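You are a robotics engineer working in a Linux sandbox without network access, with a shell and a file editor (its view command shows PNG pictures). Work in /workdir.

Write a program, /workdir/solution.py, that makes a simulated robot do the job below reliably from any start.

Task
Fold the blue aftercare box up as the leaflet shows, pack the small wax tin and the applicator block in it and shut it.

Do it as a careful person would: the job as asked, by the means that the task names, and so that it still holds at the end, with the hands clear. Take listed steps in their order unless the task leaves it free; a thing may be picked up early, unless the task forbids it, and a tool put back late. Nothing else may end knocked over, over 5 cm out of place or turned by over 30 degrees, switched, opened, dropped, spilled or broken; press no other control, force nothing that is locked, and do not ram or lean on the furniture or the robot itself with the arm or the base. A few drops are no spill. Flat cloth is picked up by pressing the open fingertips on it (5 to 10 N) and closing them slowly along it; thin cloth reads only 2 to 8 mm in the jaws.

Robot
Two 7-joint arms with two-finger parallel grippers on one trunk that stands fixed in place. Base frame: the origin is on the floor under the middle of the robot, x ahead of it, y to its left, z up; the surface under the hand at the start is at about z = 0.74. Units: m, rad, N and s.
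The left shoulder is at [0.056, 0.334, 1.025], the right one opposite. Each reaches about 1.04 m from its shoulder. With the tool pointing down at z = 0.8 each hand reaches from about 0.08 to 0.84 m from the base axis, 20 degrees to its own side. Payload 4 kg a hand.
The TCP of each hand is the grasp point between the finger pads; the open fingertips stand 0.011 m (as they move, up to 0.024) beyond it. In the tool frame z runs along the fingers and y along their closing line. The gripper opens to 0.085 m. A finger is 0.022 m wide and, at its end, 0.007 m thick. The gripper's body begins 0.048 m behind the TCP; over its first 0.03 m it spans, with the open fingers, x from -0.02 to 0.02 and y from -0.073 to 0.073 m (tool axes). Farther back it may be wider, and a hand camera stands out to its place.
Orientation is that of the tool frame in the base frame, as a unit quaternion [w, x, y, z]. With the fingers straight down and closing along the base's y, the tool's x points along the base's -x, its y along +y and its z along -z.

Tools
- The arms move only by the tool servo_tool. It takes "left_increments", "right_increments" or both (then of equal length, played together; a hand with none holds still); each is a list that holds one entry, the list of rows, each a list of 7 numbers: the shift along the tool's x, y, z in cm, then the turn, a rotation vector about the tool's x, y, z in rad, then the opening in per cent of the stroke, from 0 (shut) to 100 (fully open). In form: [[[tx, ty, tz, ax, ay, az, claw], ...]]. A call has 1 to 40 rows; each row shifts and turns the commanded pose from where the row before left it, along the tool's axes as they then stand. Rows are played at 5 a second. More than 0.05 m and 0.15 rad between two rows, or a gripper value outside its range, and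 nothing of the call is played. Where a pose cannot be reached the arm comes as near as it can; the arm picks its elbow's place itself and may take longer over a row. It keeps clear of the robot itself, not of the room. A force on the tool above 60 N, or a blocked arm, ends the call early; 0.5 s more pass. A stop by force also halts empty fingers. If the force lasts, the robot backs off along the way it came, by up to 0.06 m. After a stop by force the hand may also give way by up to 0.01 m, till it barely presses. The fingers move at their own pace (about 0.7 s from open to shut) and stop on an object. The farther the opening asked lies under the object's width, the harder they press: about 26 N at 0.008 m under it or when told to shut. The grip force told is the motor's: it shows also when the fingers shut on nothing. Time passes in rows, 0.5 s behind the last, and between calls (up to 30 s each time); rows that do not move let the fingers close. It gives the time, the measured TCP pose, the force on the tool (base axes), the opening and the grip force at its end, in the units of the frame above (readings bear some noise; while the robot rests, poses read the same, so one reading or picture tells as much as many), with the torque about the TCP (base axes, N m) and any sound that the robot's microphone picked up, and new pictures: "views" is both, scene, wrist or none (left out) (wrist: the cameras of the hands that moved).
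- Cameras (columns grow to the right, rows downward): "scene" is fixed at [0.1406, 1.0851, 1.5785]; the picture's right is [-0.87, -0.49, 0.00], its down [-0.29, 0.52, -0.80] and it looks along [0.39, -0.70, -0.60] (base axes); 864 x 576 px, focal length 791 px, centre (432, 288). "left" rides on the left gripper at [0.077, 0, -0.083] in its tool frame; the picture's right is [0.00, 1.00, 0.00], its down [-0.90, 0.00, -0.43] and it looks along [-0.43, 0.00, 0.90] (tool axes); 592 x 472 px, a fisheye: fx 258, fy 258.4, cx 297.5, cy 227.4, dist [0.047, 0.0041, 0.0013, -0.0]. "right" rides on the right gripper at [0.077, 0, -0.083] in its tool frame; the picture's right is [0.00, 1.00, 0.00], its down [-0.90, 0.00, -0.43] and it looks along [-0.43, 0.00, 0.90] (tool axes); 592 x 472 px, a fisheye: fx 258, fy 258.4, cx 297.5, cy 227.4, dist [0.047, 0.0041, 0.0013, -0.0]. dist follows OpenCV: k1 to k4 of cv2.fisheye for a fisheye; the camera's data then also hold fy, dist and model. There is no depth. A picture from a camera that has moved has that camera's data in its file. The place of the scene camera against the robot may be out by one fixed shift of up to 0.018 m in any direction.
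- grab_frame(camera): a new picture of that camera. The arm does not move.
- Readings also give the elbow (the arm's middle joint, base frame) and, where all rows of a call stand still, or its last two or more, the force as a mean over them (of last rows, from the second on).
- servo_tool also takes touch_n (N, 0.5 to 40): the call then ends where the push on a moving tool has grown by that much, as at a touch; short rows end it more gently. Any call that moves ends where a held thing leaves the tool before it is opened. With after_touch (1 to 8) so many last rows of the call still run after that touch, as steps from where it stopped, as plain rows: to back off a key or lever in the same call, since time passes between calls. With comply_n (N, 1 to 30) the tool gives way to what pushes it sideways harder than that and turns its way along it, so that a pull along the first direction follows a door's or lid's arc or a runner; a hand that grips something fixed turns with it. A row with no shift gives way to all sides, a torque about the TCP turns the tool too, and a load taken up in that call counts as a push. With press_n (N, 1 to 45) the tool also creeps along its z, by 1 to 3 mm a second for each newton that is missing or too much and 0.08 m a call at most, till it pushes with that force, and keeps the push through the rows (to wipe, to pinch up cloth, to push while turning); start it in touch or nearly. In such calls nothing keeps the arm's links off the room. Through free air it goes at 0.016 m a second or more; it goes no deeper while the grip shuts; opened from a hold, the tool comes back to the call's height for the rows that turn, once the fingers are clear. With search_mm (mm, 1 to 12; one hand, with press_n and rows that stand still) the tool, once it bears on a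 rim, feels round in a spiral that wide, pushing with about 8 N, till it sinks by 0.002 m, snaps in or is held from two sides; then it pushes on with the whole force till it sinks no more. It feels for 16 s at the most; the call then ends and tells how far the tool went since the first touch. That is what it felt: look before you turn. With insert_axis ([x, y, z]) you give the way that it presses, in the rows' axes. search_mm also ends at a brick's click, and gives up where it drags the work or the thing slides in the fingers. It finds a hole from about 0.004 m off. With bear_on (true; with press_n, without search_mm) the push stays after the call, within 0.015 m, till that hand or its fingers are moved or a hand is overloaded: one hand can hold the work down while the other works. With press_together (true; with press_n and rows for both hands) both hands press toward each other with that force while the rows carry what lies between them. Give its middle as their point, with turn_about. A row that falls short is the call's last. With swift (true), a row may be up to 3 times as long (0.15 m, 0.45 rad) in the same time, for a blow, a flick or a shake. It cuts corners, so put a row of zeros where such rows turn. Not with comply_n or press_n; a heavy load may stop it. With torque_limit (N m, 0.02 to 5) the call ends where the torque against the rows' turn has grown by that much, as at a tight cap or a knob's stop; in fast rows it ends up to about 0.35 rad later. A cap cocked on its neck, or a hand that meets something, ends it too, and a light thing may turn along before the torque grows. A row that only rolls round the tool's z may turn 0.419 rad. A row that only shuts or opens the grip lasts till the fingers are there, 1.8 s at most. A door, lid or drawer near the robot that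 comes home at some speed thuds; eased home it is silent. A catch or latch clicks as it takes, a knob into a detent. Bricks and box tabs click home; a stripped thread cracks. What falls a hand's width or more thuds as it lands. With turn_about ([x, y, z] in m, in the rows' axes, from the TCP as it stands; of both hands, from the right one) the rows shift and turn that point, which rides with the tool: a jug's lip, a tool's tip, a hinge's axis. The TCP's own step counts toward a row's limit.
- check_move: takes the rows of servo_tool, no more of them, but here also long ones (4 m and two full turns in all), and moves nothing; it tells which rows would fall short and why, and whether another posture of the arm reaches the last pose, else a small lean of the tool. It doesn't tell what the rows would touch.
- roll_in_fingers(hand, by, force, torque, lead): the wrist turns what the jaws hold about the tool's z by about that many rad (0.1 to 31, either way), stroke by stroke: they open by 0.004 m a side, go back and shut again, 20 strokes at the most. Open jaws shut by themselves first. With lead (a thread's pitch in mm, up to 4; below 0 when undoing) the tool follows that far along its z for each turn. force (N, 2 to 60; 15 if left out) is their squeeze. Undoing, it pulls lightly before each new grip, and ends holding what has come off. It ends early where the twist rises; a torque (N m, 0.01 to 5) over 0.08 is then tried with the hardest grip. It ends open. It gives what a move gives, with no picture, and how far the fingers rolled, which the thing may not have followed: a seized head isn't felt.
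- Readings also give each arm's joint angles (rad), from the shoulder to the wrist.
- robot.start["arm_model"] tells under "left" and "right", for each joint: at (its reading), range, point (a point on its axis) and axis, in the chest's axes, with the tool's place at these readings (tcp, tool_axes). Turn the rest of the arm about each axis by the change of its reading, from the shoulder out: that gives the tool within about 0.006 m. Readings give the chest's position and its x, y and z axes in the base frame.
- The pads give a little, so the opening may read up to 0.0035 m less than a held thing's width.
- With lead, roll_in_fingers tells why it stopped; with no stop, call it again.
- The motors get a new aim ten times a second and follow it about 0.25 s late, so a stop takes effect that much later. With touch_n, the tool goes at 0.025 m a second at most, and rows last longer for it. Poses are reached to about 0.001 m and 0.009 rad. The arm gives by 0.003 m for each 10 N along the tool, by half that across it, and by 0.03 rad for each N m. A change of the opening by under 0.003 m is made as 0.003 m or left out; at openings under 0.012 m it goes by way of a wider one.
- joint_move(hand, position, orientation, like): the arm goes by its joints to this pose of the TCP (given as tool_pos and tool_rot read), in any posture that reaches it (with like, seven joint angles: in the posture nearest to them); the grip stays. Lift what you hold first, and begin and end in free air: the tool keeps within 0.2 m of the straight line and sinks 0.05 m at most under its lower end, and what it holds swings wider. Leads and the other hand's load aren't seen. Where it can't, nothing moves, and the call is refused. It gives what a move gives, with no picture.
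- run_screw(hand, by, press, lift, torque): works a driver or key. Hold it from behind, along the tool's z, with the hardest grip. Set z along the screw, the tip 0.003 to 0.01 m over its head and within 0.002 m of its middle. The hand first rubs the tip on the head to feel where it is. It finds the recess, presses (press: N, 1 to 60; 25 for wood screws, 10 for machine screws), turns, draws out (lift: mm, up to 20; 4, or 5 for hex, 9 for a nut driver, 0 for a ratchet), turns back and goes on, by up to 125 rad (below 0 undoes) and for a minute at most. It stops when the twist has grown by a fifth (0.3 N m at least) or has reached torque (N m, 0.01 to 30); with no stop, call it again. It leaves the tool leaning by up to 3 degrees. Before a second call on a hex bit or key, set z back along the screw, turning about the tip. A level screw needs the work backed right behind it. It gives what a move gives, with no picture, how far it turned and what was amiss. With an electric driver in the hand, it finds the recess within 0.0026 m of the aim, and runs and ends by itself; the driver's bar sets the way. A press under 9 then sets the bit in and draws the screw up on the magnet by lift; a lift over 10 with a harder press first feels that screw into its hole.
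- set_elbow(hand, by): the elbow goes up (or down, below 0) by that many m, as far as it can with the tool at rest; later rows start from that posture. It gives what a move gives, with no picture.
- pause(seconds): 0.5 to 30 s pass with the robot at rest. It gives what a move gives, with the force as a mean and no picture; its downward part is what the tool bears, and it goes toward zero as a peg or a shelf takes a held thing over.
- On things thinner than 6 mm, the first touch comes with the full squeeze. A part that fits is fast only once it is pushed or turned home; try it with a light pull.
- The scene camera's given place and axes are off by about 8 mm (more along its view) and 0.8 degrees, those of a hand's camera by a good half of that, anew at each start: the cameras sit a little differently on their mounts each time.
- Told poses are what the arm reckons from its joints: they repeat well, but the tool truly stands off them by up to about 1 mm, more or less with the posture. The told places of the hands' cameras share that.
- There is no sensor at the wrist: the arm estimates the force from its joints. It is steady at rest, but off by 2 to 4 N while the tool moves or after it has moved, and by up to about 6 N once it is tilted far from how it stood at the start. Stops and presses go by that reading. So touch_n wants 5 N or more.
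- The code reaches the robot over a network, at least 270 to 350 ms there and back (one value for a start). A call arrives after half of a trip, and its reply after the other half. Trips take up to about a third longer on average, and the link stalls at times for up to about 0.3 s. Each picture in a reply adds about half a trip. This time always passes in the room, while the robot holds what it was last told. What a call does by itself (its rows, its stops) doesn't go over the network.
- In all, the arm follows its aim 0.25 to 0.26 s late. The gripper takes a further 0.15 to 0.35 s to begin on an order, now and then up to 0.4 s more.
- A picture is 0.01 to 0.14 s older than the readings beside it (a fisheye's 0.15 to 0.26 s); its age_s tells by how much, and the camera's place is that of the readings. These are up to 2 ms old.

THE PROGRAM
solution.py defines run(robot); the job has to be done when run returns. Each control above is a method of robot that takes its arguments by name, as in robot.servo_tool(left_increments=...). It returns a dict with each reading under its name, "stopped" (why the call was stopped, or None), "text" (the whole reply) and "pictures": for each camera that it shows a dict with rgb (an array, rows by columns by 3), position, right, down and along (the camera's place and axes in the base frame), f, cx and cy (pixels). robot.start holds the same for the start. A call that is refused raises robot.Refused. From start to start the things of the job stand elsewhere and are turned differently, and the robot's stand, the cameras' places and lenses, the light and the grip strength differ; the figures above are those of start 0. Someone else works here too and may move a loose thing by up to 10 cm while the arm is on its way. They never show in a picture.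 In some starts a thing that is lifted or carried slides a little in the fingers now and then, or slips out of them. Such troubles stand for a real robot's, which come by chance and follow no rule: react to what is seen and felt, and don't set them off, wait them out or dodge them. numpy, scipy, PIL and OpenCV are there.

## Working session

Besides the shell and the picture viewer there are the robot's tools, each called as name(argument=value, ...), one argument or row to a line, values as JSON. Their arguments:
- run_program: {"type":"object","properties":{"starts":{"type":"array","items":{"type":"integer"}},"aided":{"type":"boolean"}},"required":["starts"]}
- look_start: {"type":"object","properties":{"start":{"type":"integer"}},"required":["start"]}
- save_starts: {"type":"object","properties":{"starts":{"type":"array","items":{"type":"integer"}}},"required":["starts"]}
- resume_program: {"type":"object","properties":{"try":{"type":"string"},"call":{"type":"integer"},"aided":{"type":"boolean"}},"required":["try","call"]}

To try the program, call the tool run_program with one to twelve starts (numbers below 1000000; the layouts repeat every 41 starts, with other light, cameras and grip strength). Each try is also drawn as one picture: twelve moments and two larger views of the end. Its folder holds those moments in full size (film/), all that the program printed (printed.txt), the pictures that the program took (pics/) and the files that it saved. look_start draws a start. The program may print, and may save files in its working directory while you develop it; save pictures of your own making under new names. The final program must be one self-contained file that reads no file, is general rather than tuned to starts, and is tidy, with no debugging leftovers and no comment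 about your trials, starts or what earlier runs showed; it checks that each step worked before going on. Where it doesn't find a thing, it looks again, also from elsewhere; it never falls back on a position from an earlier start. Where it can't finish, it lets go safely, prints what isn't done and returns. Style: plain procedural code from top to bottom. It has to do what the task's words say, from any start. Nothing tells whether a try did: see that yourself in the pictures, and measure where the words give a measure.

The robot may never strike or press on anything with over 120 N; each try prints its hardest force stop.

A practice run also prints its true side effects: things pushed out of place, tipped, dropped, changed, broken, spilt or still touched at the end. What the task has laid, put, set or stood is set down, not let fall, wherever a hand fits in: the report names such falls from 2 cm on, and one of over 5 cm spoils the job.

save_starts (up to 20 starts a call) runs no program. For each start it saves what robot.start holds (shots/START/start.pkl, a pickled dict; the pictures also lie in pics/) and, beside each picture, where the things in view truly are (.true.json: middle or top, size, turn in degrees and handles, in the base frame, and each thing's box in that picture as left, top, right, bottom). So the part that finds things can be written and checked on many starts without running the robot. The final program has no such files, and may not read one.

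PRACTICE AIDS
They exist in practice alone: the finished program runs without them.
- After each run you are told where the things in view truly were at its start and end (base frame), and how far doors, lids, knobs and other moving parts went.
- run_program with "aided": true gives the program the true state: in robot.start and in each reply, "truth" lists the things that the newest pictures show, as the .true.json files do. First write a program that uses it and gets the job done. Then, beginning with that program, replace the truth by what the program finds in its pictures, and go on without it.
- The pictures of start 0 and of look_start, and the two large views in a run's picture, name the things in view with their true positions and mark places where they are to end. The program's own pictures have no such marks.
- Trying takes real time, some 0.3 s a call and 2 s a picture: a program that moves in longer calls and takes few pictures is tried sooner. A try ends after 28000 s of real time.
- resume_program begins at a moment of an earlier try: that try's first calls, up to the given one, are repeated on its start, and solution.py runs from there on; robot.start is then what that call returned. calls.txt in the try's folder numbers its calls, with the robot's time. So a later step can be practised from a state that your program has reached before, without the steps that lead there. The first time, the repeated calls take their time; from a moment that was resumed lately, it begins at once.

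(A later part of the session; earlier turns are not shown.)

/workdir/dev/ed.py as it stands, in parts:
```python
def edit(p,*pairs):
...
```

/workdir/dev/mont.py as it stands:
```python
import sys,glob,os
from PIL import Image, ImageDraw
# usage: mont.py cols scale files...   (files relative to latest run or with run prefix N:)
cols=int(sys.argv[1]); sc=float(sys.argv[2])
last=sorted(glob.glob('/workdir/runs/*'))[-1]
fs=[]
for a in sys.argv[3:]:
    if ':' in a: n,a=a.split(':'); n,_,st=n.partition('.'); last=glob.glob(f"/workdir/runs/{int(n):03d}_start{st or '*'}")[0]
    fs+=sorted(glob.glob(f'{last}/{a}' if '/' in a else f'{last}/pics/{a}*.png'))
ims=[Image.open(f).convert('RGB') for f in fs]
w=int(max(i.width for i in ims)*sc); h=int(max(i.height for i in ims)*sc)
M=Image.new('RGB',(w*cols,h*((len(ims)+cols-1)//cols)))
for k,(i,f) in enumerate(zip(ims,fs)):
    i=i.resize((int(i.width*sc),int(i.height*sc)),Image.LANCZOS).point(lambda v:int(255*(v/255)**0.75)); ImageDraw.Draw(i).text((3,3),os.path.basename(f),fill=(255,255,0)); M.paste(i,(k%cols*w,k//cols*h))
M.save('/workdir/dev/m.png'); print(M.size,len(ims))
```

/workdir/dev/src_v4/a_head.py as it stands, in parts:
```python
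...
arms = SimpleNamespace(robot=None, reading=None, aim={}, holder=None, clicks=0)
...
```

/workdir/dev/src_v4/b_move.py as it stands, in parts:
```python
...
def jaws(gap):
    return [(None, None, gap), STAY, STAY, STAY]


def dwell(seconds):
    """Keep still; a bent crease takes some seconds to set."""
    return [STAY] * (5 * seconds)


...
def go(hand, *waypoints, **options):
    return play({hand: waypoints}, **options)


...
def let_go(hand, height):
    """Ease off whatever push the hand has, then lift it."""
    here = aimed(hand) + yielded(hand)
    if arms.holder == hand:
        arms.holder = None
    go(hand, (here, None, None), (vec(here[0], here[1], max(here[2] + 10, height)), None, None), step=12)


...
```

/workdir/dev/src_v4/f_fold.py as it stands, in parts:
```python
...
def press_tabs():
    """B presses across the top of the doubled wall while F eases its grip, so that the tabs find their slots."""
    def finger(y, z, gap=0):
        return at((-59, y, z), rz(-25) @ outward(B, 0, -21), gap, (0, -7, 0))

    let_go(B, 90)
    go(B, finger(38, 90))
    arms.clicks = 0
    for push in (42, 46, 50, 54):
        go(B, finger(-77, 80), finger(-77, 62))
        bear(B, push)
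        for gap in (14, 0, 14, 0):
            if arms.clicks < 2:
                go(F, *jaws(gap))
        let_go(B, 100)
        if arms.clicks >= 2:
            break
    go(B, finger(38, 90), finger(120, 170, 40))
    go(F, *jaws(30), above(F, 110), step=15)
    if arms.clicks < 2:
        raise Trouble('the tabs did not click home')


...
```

View /workdir/dev/m1.png

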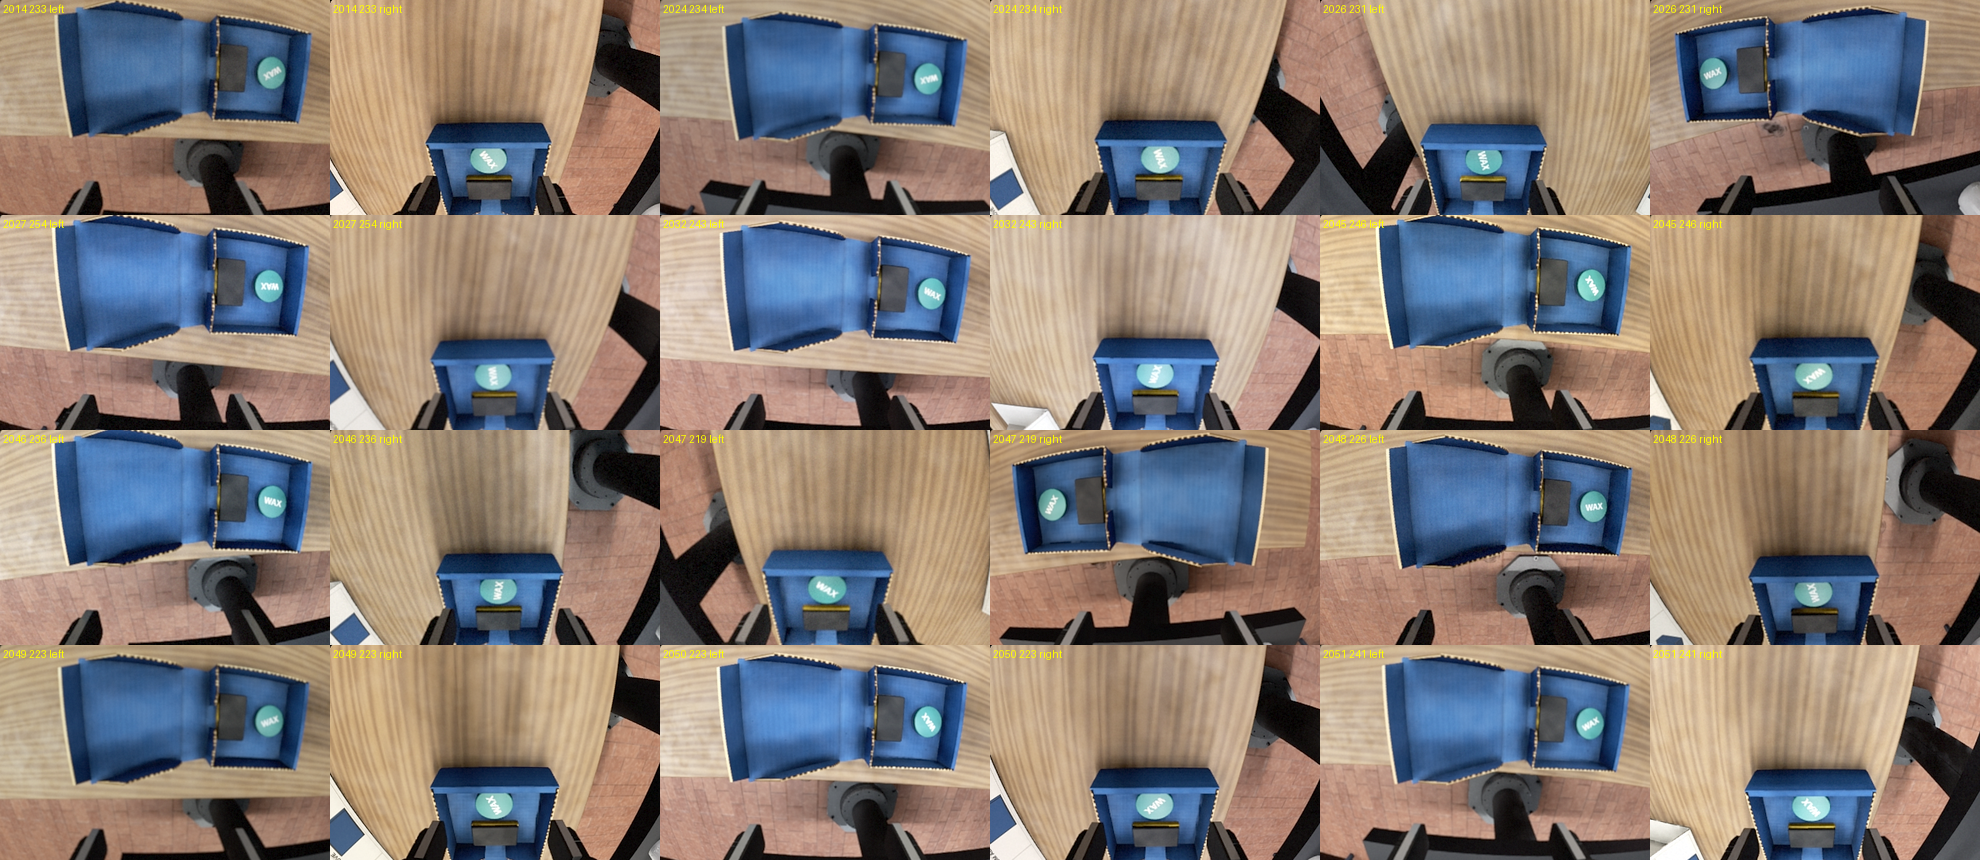

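View /workdir/dev/m.png

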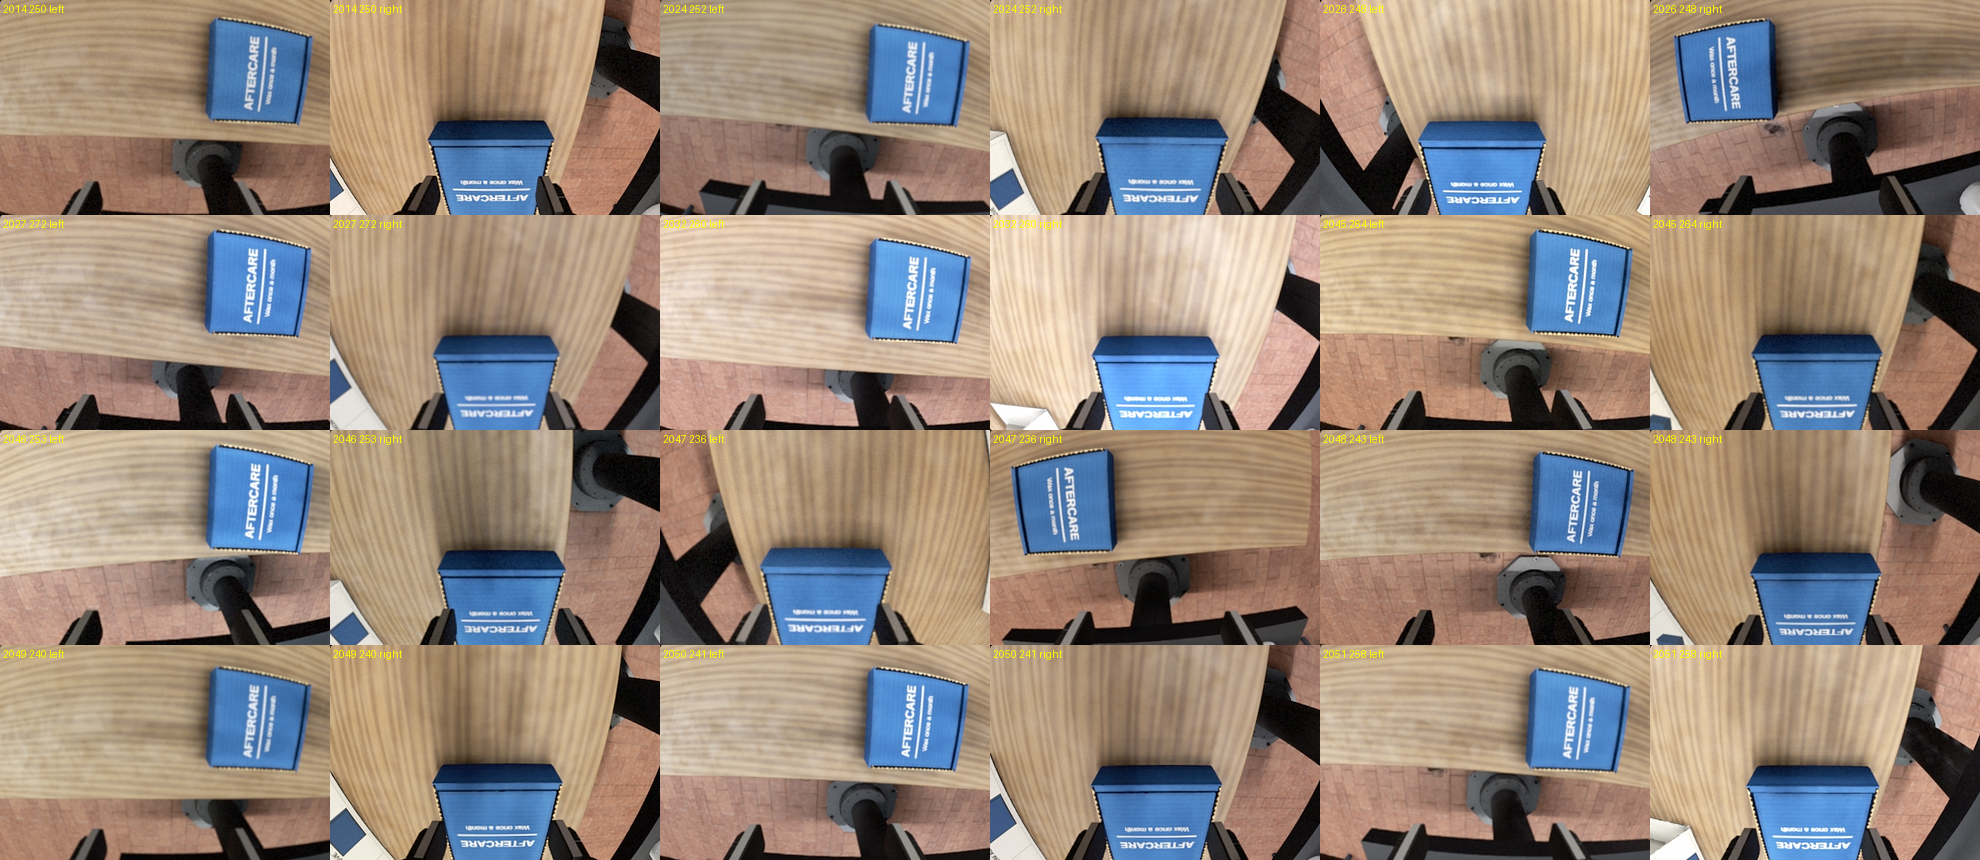

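```bash
cd /workdir && for s in 2049 2047 2026 2050 2048 2051; do echo $s; python3 - $s <<'E'
import sys
t=[float(l.split()[1]) for l in open(f'/workdir/runs/108_start{sys.argv[1]}/calls.txt')]
d=[(i+2,round(b-a,1)) for i,(a,b) in enumerate(zip(t,t[1:]))]
k=[i for i,(n,x) in enumerate(d) if 330<t[i]<480]
print(' '.join(f'{n}:{x}' for n,x in d[k[0]:k[-1]]))
E
done; for s in 2027 2032 2046; do echo $s; ls runs/108_start$s/pics/*.png | xargs -n1 basename | tail -34 | tr '\n' ' '; echo; done; cat dev/build.py; ls src dev
```

```text
2049
86:8.4 87:1.5 88:2.6 89:2.8 90:8.8 91:2.2 92:2.6 93:2.2 94:3.4 95:2.4 96:2.0 97:2.0 98:2.4 99:1.6 100:1.7 101:2.4 102:4.2 103:3.8 104:5.8 105:2.4 106:1.4 107:1.7 108:6.9 109:2.8 110:4.9 111:2.4 112:6.6 113:6.7 114:3.7 115:2.8 116:9.8 117:5.7 118:3.2 119:4.0 120:9.8 121:5.7 122:3.4
2047
79:3.5 80:8.9 81:2.9 82:1.6 83:1.5 84:2.8 85:2.5 86:2.2 87:1.9 88:2.7 89:1.4 90:1.9 91:1.6 92:2.5 93:4.0 94:3.8 95:5.7 96:2.1 97:1.3 98:1.7 99:7.1 100:2.9 101:4.8 102:2.5 103:6.7 104:6.7 105:3.7 106:3.0 107:10.2 108:5.8 109:3.8 110:4.1 111:10.3 112:5.7 113:3.4 114:4.0
2026
87:1.4 88:3.5 89:2.6 90:8.8 91:3.0 92:1.8 93:1.7 94:2.6 95:2.7 96:2.1 97:1.8 98:2.6 99:1.5 100:2.8 101:2.4 102:2.1 103:1.6 104:2.6 105:3.4 106:3.8 107:5.6 108:2.1 109:1.2 110:1.6 111:6.9 112:2.8 113:4.8 114:2.5 115:6.8 116:7.0 117:4.3 118:3.2 119:10.6 120:5.6 121:3.9 122:4.1 123:1.7 124:9.7
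2050
83:2.6 84:3.7 85:5.3 86:2.9 87:8.4 88:1.4 89:3.5 90:2.6 91:8.9 92:1.6 93:2.3 94:3.0 95:2.4 96:2.0 97:2.6 98:2.6 99:1.7 100:2.0 101:1.6 102:3.3 103:3.6 104:3.9 105:5.8 106:2.5 107:1.2 108:1.7 109:6.9 110:2.8 111:4.9 112:2.4 113:6.6 114:6.6 115:4.2 116:2.8 117:9.9 118:5.6 119:3.3 120:4.0
2048
81:2.4 82:2.8 83:2.1 84:2.8 85:2.6 86:3.0 87:2.0 88:2.6 89:1.7 90:2.0 91:1.8 92:2.6 93:3.3 94:4.0 95:5.8 96:2.5 97:1.4 98:1.6 99:7.1 100:2.8 101:4.9 102:2.5 103:6.7 104:6.7 105:4.4 106:3.6 107:10.1 108:5.7 109:3.7 110:4.1 111:9.9 112:5.6 113:4.1 114:4.1
2051
88:6.2 89:3.1 90:8.9 91:6.0 92:2.1 93:9.2 94:2.7 95:3.2 96:4.9 97:2.9 98:8.5 99:1.5 100:4.0 101:2.7 102:8.8 103:2.3 104:1.9 105:3.2 106:2.4 107:2.2 108:1.9 109:2.7 110:1.4 111:2.5 112:1.7 113:2.6 114:3.2 115:3.9 116:5.7 117:2.3 118:1.3 119:1.6 120:7.0 121:2.9 122:4.8 123:2.5 124:6.7
2027
176_right.png 186_left.png 186_right.png 188_right.png 189_right.png 190_right.png 202_left.png 202_right.png 204_right.png 206_right.png 208_right.png 209_right.png 212_right.png 215_right.png 217_left.png 217_right.png 220_right.png 221_right.png 226_right.png 228_right.png 229_right.png 235_right.png 237_right.png 238_right.png 243_right.png 244_right.png 245_right.png 249_right.png 252_right.png 254_left.png 254_right.png 263_right.png 272_left.png 272_right.png 
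2032
167_left.png 171_left.png 171_right.png 176_left.png 176_right.png 185_left.png 185_right.png 187_right.png 189_right.png 190_right.png 193_right.png 196_right.png 198_left.png 198_right.png 201_right.png 202_right.png 207_right.png 208_right.png 209_right.png 221_left.png 221_right.png 223_right.png 225_right.png 226_right.png 232_right.png 233_right.png 234_right.png 237_right.png 241_right.png 243_left.png 243_right.png 251_right.png 260_left.png 260_right.png 
2046
144_right.png 149_left.png 149_right.png 166_left.png 170_left.png 170_right.png 175_left.png 175_right.png 184_left.png 184_right.png 187_right.png 188_right.png 189_right.png 192_right.png 196_right.png 198_left.png 198_right.png 200_right.png 201_right.png 214_left.png 214_right.png 216_right.png 218_right.png 219_right.png 225_right.png 226_right.png 227_right.png 230_right.png 233_right.png 236_left.png 236_right.png 244_right.png 253_left.png 253_right.png 
import sys,glob,base64,zlib
# build.py [final] | key=value: last=N tries=N pics=a,b state=RUN:CALL
src=''.join(open(f).read() for f in sorted(glob.glob('/workdir/src/[a-y]_*.py')))
if sys.argv[1:]!=['final']:
    o=dict(a.split('=') for a in sys.argv[1:]); st=''
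    if 'state' in o:
        r,c=o['state'].split(':'); r,_,sn=r.partition('.'); f=sorted(glob.glob(f"/workdir/runs/{int(r):03d}_start{sn or '*'}/state_*{c}*.pkl"))[0]; print(f); st=base64.b64encode(zlib.compress(open(f,'rb').read())).decode()
    src+=f"\n_LAST={o.get('last',99)}; _TRIES={o.get('tries',1)}; _PICS={o.get('pics','').split(',')}; _SPLIT={o.get('split','').split(',')}; _STATE={st!r}\n"+open('/workdir/dev/harness.py').read()
    if 'exp' in o: src+=open(f"/workdir/dev/{o['exp']}.py").read()
open('/workdir/solution.py','w').write(src); compile(src,'s','exec')
dev:
build.py
cam.py
e1.py
e10.py
e10b.py
e11.py
e12.py
e12b.py
e13.py
e14.py
e14b.py
e15.py
e16.py
e17.py
e18.py
e2.py
e3.py
e4.py
e5.py
e6.py
e7.py
e7b.py
e7c.py
e7d.py
e8.py
e8b.py
e9.py
ed.py
final_v1.py
geo.py
hand.py
harness.py
jm.py
l
lib0.py
lib1.py
lib2.py
m.png
m1.png
m2.png
mont.py
packed.py
ratio.py
src_v1
src_v2
src_v3
src_v4
sum.py
sumry.py
t1.py
t10.py
t11.py
t12.py
t13.py
t14.py
t15.py
t16.py
t17.py
t2.py
t3.py
t4.py
t5.py
t6.py
t7.py
t8.py
t9.py
top.py
vt.py
x1.py
x2.py
x20.py
x3.py
x40.py
x41.py
x42.py
x43.py
x44.py
x45.py
x46.py
x47.py
x48.py
x49.py

src:
a_head.py
b_move.py
c_see.py
d_room.py
e_setout.py
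f_fold.py
g_pack.py
```

```bash
cd /workdir && python3 dev/mont.py 5 0.62 108.2027:186_left 188_right 189_right 190_right 202_left 108.2032:198_left 207_right 208_right 209_right 221_left 108.2046:198_left 200_right 201_right 216_right 214_left; cat dev/harness.py; cat dev/l; ls runs/105_start*/ | head -40
```

```text
(1835, 876) 15

# ======== dev harness (not part of the final program)
import pickle as _pk, base64 as _b64, sys as _sys, json as _json
np.set_printoptions(precision=1,suppress=True,linewidth=200)
_D=SimpleNamespace(calls=0,T={},log=open('dev.log','w'),t=0,insp=[])
_J=open('joints.txt','w')
_N={'front wall':'front','wall top':'top','inner wall':'inner','back wall':'back','lid':'lid','lid flap':'flap'}
for _s,_w in((-1,'left'),(1,'right')):
    _N[_w+' side']=('side',_s); _N[_w+' lid wing']=('wing',_s); _N[_w+' front ear']=('ear',_s,-1); _N[_w+' back ear']=('ear',_s,1)
def _p(*a): print(*a,file=_D.log,flush=True)
def _nm(k): return k if isinstance(k,str) else k[0][0]+''.join('-+'[x>0] for x in k[1:])
def _ang():
    m=int(mirror()[1,1]); return {(k if isinstance(k,str) else (k[0],k[1]*m,*k[2:])):_D.T[n]['now'] for n,k in _N.items() if n in _D.T}
def _tb():
    b=_D.T.get('blue aftercare box')
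    return '' if not b else f"box{to_box(np.array(b['centre'])*1000)} {wrap(b['yaw']+90-heading(box.axes[:,1])):.1f}d t{b['tilt']}"
class _Rob:
    def __init__(s,r): s.r=r; s.start=r.start; s.Refused=r.Refused; s.old={}
    def __getattr__(s,n):
        def f(**k):
            fr=_sys._getframe(1); names=[]
            while fr and fr.f_code.co_name not in('run','g'):
                if fr.f_code.co_name not in('play','go','watch','look','<listcomp>'): names.append(f'{fr.f_code.co_name}')
                fr=fr.f_back
            if n=='servo_tool' and 'views' not in k and set(names[:1])&set(_PICS): k['views']='wrist'
            r=getattr(s.r,n)(**k); _D.calls+=1
            new={t['name'].replace('blue aftercare box ',''):t for t in r.get('truth') or []}
            if r['pictures']: _D.T={**{n:t for n,t in _D.T.items() if 'now' not in t},**new}
            o=f"{_D.calls} {r.get('time_s',0):.0f}s {'<'.join(names[:2])}"
            for h in(F,B): print(_D.calls,'<'.join(names[:2]) or '-','F' if h==F else 'B',*r.get(h+'_joint angles',[0]*7),file=_J,flush=True)
            if n=='servo_tool':
                arms.reading=r
                for h in(F,B):
                    if h+'_increments' in k and h!=arms.holder: o+=f" {'F' if h==F else 'B'}{to_box(measured(h)[0])} e{yielded(h)} f{force(h).round()} o{opening(h):.1f}/{r[h+'_finger_force']:.0f}"
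                if arms.holder: o+=f" hold{to_box(measured(arms.holder)[0])[:2]}{force(arms.holder).round()}"
                o+=' '+(r['stopped'] or '')[:90]+' '.join(l[:170] for l in r['text'].split('\n') if not l.startswith(('time_s','left_','right_','chest','left joints','right joints','stopped in','stops so')))
            _p(o.replace('. ',' ').replace('.]',']').replace('  ',' '))
            if new and r['pictures']:
                a=_ang(); _p('     T',' '.join(f'{_nm(k)}={v:.1f}' for k,v in a.items() if abs(v-s.old.get(k,0))>0.45),_tb()); s.old.update(a)
            return r
        return f
_inspect=inspect
def inspect(views,*cr,**kw):
    _D.insp.append(dict(call=_D.calls,views=[(v.name,v.data) for v in views],box=_pk.dumps(box),mount=dict(mount),cr=cr,T=dict(_D.T),ang=_ang())); _pk.dump(_D.insp[-1],open(f'insp_{_D.calls:03d}.pkl','wb'))
    try: _inspect(views,*cr,**kw)
    finally: a=_ang(); _p('   SEE',_tb(),' '.join(f'{_nm(k)} {box.angle.get(k,0):.0f}/{a.get(k,-99):.0f}' for k in cr))
_find=find_thing
def find_thing(views,name,*a):
    r=_find(views,name,*a); t=_D.T.get({'tin':'small wax tin','block':'applicator block'}[name])
    if a: _pk.dump(dict(views=[(v.name,v.data) for v in views],name=name,at=a[0][170,170],mount=dict(mount),T=t,r=r),open(f'find_{_D.calls:03d}.pkl','wb'))
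    _p('   SEE',name,r and r[0],r and t and (r[0]-np.array(t['centre'][:2])*1000,round(wrap(r[1]-t['yaw'],180)),t['centre'][2],t['tilt'])); return r
def _wrap(i,f):
    def g():
        _pk.dump((box,mount,room,arms.aim,arms.holder,F,B,_D.calls,i),open(f'state_{_D.calls:03d}_{f.__name__}.pkl','wb'))
        _p(f'== {f.__name__} at call {_D.calls}',box.origin[:2],f'{heading(box.axes[:,0]):.1f}',*([mount['left'],mount['right']] if i==1 else []))
        _p('   J',*[np.array(arms.reading.get(h+'_joint angles',[0])) for h in(F,B)])
        try: f()
        except Trouble as e: _p('== TROUBLE',e); raise
    return g
_run=run
def run(robot):
    global STEPS,F,B,TRIES
    first=0; TRIES=_TRIES
    steps=[(n,_wrap(i,f)) for i,(n,f) in enumerate(STEPS)]
    if _STATE:
        import zlib
        b,m,r,aim,holder,F,B,_D.calls,first=_pk.loads(zlib.decompress(_b64.b64decode(_STATE)))
        vars(box).update(vars(b)); mount.update(m); vars(room).update(vars(r))
        def restore(): arms.aim=aim; arms.holder=holder
        STEPS=[('restore',restore)]+([('experiment',experiment)] if 'experiment' in globals() else steps[first:_LAST])
    else: STEPS=steps[:_LAST]
    _run(_Rob(robot))

def peek(*c): return [v for k in (c or (B,)) for v in views_of(arms.robot.grab_frame(camera=k))]
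def mark(name='mark',i=0): _pk.dump((box,mount,room,arms.aim,arms.holder,F,B,_D.calls,i),open(f'state_{_D.calls:03d}_{name}.pkl','wb'))

_go=go
def go(hand,*w,**k):
    if _sys._getframe(1).f_code.co_name in _SPLIT:
        for i in range(1,len(w)-1):
            if w[i] is STAY and w[i-1] is STAY and w[i+1] is not STAY:
                _go(hand,*w[:i+1],**{**k,'views':'wrist'}); return _go(hand,*w[i+1:],**k)
    return _go(hand,*w,**k)

_rows=rows_for; _W=open('wrists.txt','w')
def rows_for(hand,poses):
    fr=_sys._getframe(1); st=''
    while fr:
        if fr.f_code.co_name=='g': st=fr.f_locals['f'].__name__
        fr=fr.f_back
    for p,r,_ in poses: print(st,'F' if hand==F else 'B',*to_box(p-310*r[:,2]).round().astype(int),file=_W)
    _W.flush(); return _rows(hand,poses)
#!/bin/bash
# l run[:start] [from-regex] [nlines] [width]
r=${1%%.*}; s=""; [[ $1 == *.* ]] && s="start${1##*.}"
d=$(ls -d /workdir/runs/$(printf %03d $r)_${s:-*} | tail -1); echo $d
sed -n "/${2:-.}/,\$p" $d/dev.log | head -${3:-400} | sed -E 's/stopped in row ([0-9]+) \([a-z]+ hand\): the force on the tool changed.*/TOUCH \1/; s/stopped in row ([0-9]+) \([a-z]+ hand\): the held thing left.*/LEFT \1/; s/\[ +/[/g; s/ +/ /g; s/-0([] ])/0\1/g; s/ \]/]/g' | cut -c1-${4:-170}
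runs/105_start2015/:
calls.txt
dev.log
film
film.png
find_145.pkl
find_146.pkl
find_147.pkl
find_153.pkl
find_157.pkl
find_158.pkl
find_159.pkl
find_165.pkl
insp_004.pkl
insp_014.pkl
insp_018.pkl
insp_022.pkl
insp_028.pkl
insp_033.pkl
insp_039.pkl
insp_044.pkl
insp_046.pkl
insp_050.pkl
insp_057.pkl
insp_059.pkl
insp_063.pkl
insp_070.pkl
insp_092.pkl
insp_096.pkl
insp_104.pkl
insp_108.pkl
insp_112.pkl
insp_126.pkl
insp_130.pkl
insp_134.pkl
insp_143.pkl
insp_150.pkl
insp_155.pkl
insp_162.pkl
insp_167.pkl
```

View /workdir/dev/m.png

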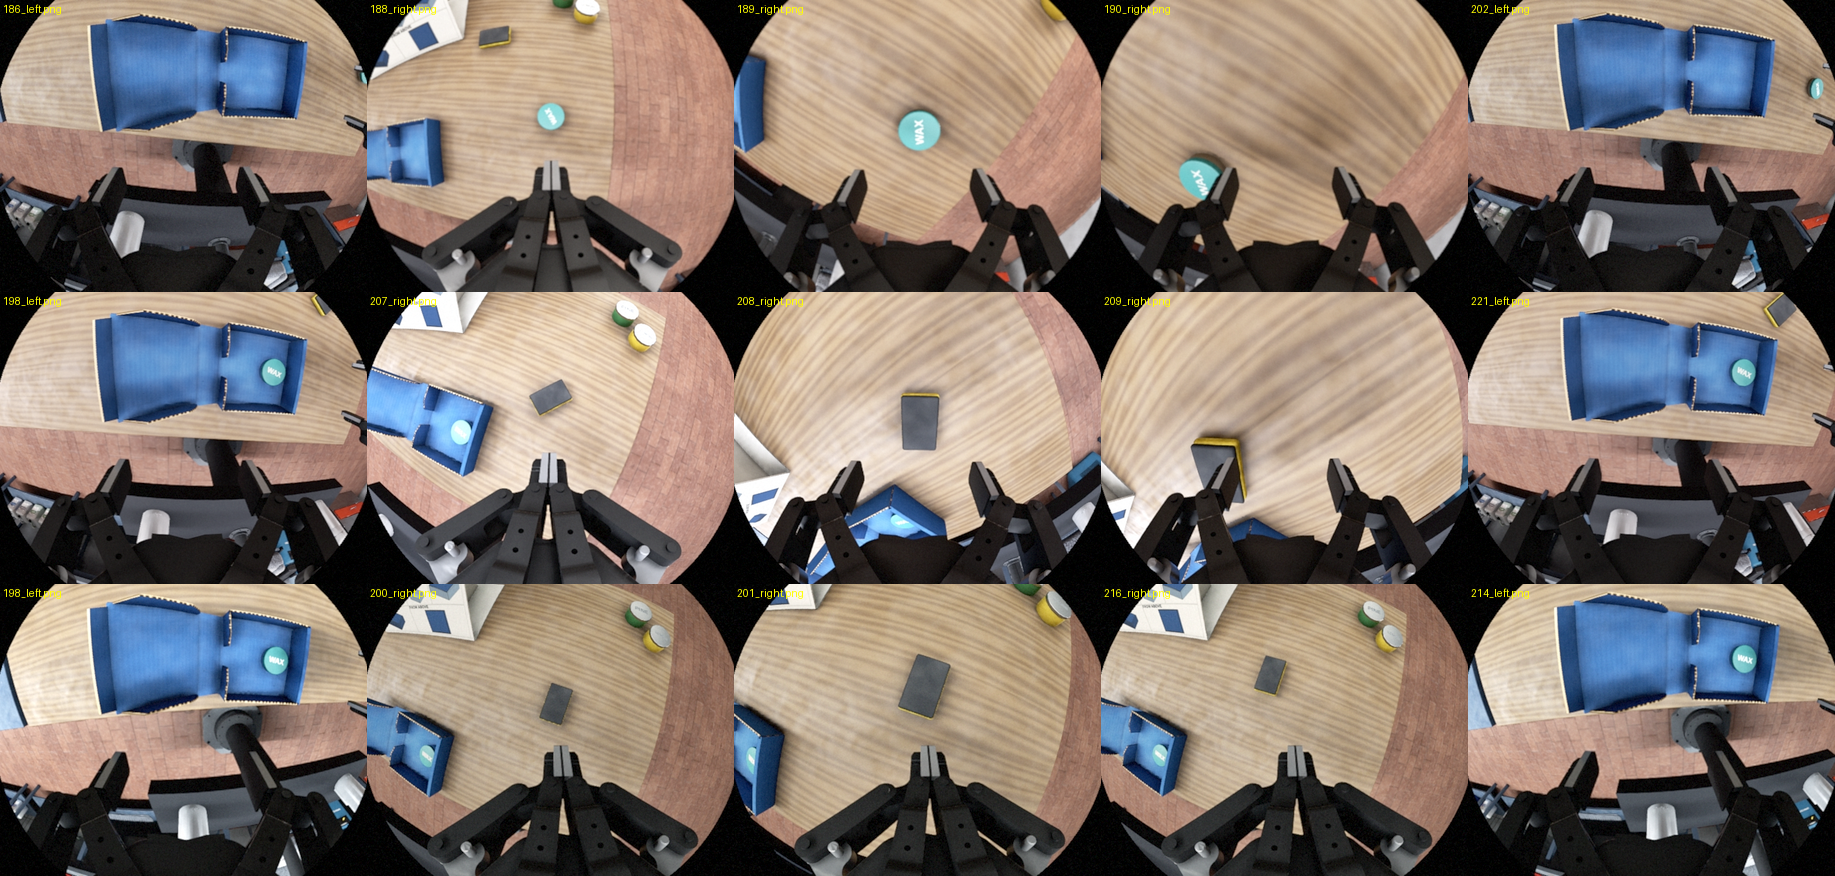

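```bash
cd /workdir && for d in runs/105_start* runs/10[0-2]_start*; do [ -f $d/dev.log ] || continue; echo "$d $(grep -o ' top=[0-9.]*' $d/dev.log | tail -2 | tr '\n' ' ') | $(grep -E 'press_tabs' $d/dev.log | grep -E 'hold' | sed -E 's/.*hold\[[^]]*\]\[ *(-?[0-9]+) +(-?[0-9]+) +(-?[0-9]+) *\](.*)/\3N\4/; s/heard[^:]*:/h/' | cut -c1-60 | tr '\n' ';')"; done | grep top= | head -60; dev/l 105.2015 'roll_over' 16 220
```

```text
runs/105_start2015  top=87.6  | 37N h click, click;
runs/105_start2020  top=  top=89.5  | 30N h click, click;
runs/105_start2021  top=88.3  | 36N h click, click;
runs/105_start2022  top=88.3  | 35N h click, click;
runs/105_start2023  top=86.4  | 30N h click, click;
runs/105_start2025  top=89.0  | 36N h click, click;
runs/105_start2028  top=87.9  | 33N h click, click;
runs/105_start2029  top=87.2  | 33N h click, click;
runs/105_start2030  top=84.9  | 27N ;27N ;25N h click, click;
runs/105_start2031  top=87.2  | 34N h click, click;
runs/105_start2033  top=87.2  | 31N h click, click;
runs/105_start2034  top=87.9  | 40N h click, click;
runs/100_start40  top=28.9  top=89.4  | 39N h click, click;
runs/101_start40  top=88.1  | 
runs/102_start1011  top=88.6  | 38N h click, click;
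runs/102_start626  top=1.2  top=87.7  | 27N h click, click;
runs/102_start673  top=85.2  | 27N ;26N ;25N h click, click;
runs/102_start727  top=85.4  | 28N h click, click;
runs/102_start776  top=84.7  | 31N h click, click;
runs/102_start794  top=87.9  | 35N h click, click;
runs/102_start843  top=89.5  | 36N h click, click;
runs/102_start861  top=88.8  | 33N h click, click;
runs/102_start907  top=88.2  | 35N h click, click;
runs/102_start961  top=86.1  | 32N h click, click;
/workdir/runs/105_start2015
79 326s roll_over<lock_front F[32.5 -190.2 63.8] e[-0.5 -0.3 -0.2] f[-3 2 -1] o44.9/0 hold[1.4 37.2][1 4 30] 
80 335s roll_over<lock_front F[33.4 -66.8 58.1] e[0.4 3.1 6.2] f[-3 0 8] o36.7/2 hold[1.5 37.1][2 4 30] 
81 337s roll_over<lock_front F[34.5 -65.3 49.5] e[1.5 3.7 16.1] f[-6 -2 20] o34.7/8 hold[1.5 37.1][2 4 30] 
82 340s roll_over<lock_front F[34.8 -77.8 40.2] e[1.8 0.6 5.7] f[0 3 6] o9.4/37 hold[1.5 37.1][2 4 30] 
83 343s let_go<press_tabs B[2.2 37.1 91.2] e[0.6 0 1.2] f[2 3 0] o0.0/32 
84 345s press_tabs<lock_front B[-60.7 38.7 116.6] e[0.2 -0.2 1.7] f[1 1 3] o0.0/32 
85 347s press_tabs<lock_front B[-60.2 -76.7 87.8] e[0.6 -0.6 0.9] f[1 0 1] o0.0/32 
86 349s bear<press_tabs B[-62.1 -76.4 79.1] e[4.2 -2.6 14.1] f[0 -1 24] o0.0/32 
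87 351s bear<press_tabs B[-62.4 -76.3 78.6] e[7.7 -3.2 23.9] f[-2 0 42] o0.0/32 
88 354s press_tabs<lock_front F[35.2 -77.3 39.5] e[2.2 1.1 5] f[-2 1 -1] o14.0/0 hold[-62.5 -74.9][0 2 37] heard: click, click
89 355s let_go<press_tabs B[-62.6 -74.8 101.1] e[-0.1 0.1 1.1] f[1 2 0] o0.0/32 
90 358s press_tabs<lock_front B[-59.6 121.2 192.5] e[0.1 0.9 0.9] f[2 2 2] o40.2/0 
91 361s press_tabs<lock_front F[33.7 -78.5 110.1] e[0.7 -0.1 0.1] f[-4 1 -3] o30.0/0 
== raise_back at call 91 [524.4 145.4] -9.5
 J [0.6 0.9 -0.1 1. 0.1 1.2 -0.9] [0.1 0.2 0.1 2.1 -0.5 0.6 -0.6]
92 365s view_from<examine B[-70 190 241.8] e[0 0 0.8] f[1 2 0] o85.0/0 
```

```bash
cd /workdir && cp solution.py dev/final_v4.py && cat > solution.py <<'E'
def show(r, tag):
    t = {x['name']: x.get('now') for x in r.get('truth') or []}
    print(tag, r.get('right_opening'), r.get('left_force'), r.get('left_tool_pos'), r.get('right_force'),
          t.get('blue aftercare box wall top'), t.get('blue aftercare box inner wall'),
          [l for l in r['text'].splitlines() if l.startswith('heard')])

def run(robot):
    show(robot.start, 'start')
    def f(gap, n):
        return robot.servo_tool(left_increments=[[[0]*6+[0]]*n], right_increments=[[[0]*6+[gap/0.85]]*n], views='wrist')
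    show(f(14, 4), '14')
    show(f(14, 10), '14 wait')
    show(f(22, 5), '22')
    show(f(22, 15), '22 wait')
E
```

```text
(no output)
```

resume_program(
  try="108_start2049",
  call=99,
  aided=true,
)

```text
start 2049: the program ran to its end; ended at 391 s after 4 calls; force stops 0; side effects: care box front is still touched; care box roll is still touched; care box inner is still touched; picture: runs/109_start2049/film.png
truly, at the start (base frame, m): blue aftercare box middle [0.622, 0.172, 0.741], turned 22.0 degrees; small wax tin middle [0.457, -0.061, 0.749], turned -126.0 degrees; blue aftercare box inside top [0.621, 0.174, 0.743], turned 22.0 degrees; applicator block middle [0.565, -0.099, 0.749], turned -113.0 degrees; blue aftercare box left back ear middle [0.488, 0.234, 0.741], turned to 0.0 degrees (shut 90.0, open 0.0); blue aftercare box left lid wing middle [0.459, 0.337, 0.741], turned to 0.0 degrees (shut 90.0, open 0.0); blue aftercare box back wall middle [0.583, 0.272, 0.741], turned to -0.0 degrees (shut 90.0, open 0.0); blue aftercare box lid middle [0.545, 0.367, 0.741], turned to 0.0 degrees (shut 90.0, open 0.0); blue aftercare box left side middle [0.527, 0.135, 0.741], turned to -0.0 degrees (shut 90.0, open 0.0); blue aftercare box lid flap middle [0.509, 0.458, 0.741], turned to 0.0 degrees (shut 90.0, open 0.0); blue aftercare box right lid wing middle [0.629, 0.404, 0.741], turned to 0.0 degrees (shut 90.0, open 0.0); blue aftercare box right back ear middle [0.678, 0.309, 0.741], turned to 0.0 degrees (shut 90.0, open 0.0); blue aftercare box left front ear middle [0.566, 0.035, 0.741], turned to -0.0 degrees (shut 90.0, open 0.0); blue aftercare box right side middle [0.717, 0.21, 0.741], turned to -0.0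 degrees (shut 90.0, open 0.0); blue aftercare box front wall middle [0.661, 0.073, 0.741], turned to -0.0 degrees (shut 90.0, open 0.0)
truly, at the end (base frame, m): blue aftercare box middle [0.531, 0.167, 0.742], turned -1.0 degrees; small wax tin middle [0.457, -0.061, 0.749], turned -126.0 degrees; blue aftercare box inside top [0.531, 0.169, 0.743], turned -1.0 degrees; applicator block middle [0.565, -0.099, 0.749], turned -113.0 degrees; blue aftercare box right front ear middle [0.578, 0.088, 0.767], turned to 89.6 degrees (shut 90.0, open 0.0); blue aftercare box inner wall middle [0.531, 0.092, 0.767], turned to 90.6 degrees (shut 90.0, open 0.0); blue aftercare box front wall middle [0.53, 0.086, 0.767], turned to 89.9 degrees (shut 90.0, open 0.0); blue aftercare box wall top middle [0.53, 0.089, 0.793], turned to 89.9 degrees (shut 90.0, open 0.0); blue aftercare box left front ear middle [0.483, 0.089, 0.767], turned to 89.6 degrees (shut 90.0, open 0.0); blue aftercare box right side middle [0.608, 0.166, 0.767], turned to 89.2 degrees (shut 90.0, open 0.0); blue aftercare box left side middle [0.455, 0.168, 0.767], turned to 89.2 degrees (shut 90.0, open 0.0); blue aftercare box right back ear middle [0.581, 0.244, 0.767], turned to 92.0 degrees (shut 90.0, open 0.0); blue aftercare box left back ear middle [0.484, 0.244, 0.767], turned to 93.4 degrees (shut 90.0, open 0.0); blue aftercare box back wall middle [0.533, 0.275, 0.742], turned to -0.1 degrees (shut 90.0, open 0.0); blue aftercare box lid middle [0.534, 0.377, 0.742], turned to 0.0 degrees (shut 90.0, open 0.0); blue aftercare box right lid wing middle [0.625, 0.379, 0.742], turned to 0.1 degrees (shut 90.0, open 0.0)
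truly, parts that move: blue aftercare box left back ear turns from 90 (shut) to 0 (open) degrees: 0 at the start, -30.3 to 158.7 on the way, 93.4 at the end; blue aftercare box left lid wing turns from 90 (shut) to 0 (open) degrees: 0 at the start, 0 to 0.1 on the way, 0.1 at the end; blue aftercare box back wall turns from 90 (shut) to 0 (open) degrees: -0 at the start, -0.3 to -0 on the way, -0.1 at the end; blue aftercare box lid turns from 90 (shut) to 0 (open) degrees: 0 at the start, 0 to 0.1 on the way, 0 at the end; blue aftercare box left side turns from 90 (shut) to 0 (open) degrees: -0 at the start, -0 to 147.5 on the way, 89.2 at the end; blue aftercare box lid flap turns from 90 (shut) to 0 (open) degrees: 0 at the start, 0 to 0 on the way, 0 at the end; blue aftercare box right lid wing turns from 90 (shut) to 0 (open) degrees: 0 at the start, 0 to 0.1 on the way, 0.1 at the end; blue aftercare box right back ear turns from 90 (shut) to 0 (open) degrees: 0 at the start, -27.9 to 155.8 on the way, 92 at the end
start 0.0097 [-0.4, 1.5, 36.1] [0.4673, 0.0912, 0.8168] [0.0, -0.9, -6.4] 80.7 99.8 ['heard: click, click']
14 0.0144 [0.4, 1.3, 34.1] [0.4678, 0.0916, 0.8162] [-1.8, -0.2, 0.7] 89.1 91.4 []
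14 wait 0.0144 [0.4, 1.0, 34.1] [0.4678, 0.0915, 0.8161] [-1.8, -0.3, 1.0] 89.7 90.8 []
22 0.0224 [0.4, 0.9, 34.1] [0.4677, 0.0914, 0.8161] [-0.8, -1.0, 0.6] 89.8 90.7 []
22 wait 0.0224 [0.4, 0.8, 34.2] [0.4677, 0.0913, 0.8161] [-0.9, -1.0, 0.7] 89.9 90.6 []
```

```bash
cd /workdir && python3 - <<'E'
exec(open('dev/ed.py').read())
edit('f_fold.py',("""        let_go(B, 100)
        if arms.clicks >= 2:
            break
    go(B, finger(38, 90), finger(120, 170, 40))
""","""        if arms.clicks >= 2:
            go(F, *jaws(18), *dwell(2))
            break
        let_go(B, 100)
    let_go(B, 100)
    go(B, finger(38, 90), finger(120, 170, 40))
"""))
E
python3 dev/build.py final && diff dev/final_v4.py solution.py; md5sum solution.py
```

```text
1294d1293
<         let_go(B, 100)
1295a1295
>             go(F, *jaws(18), *dwell(2))
1296a1297,1298
>         let_go(B, 100)
>     let_go(B, 100)
3dfb09273dd257c474bd281de0227447  solution.py
```

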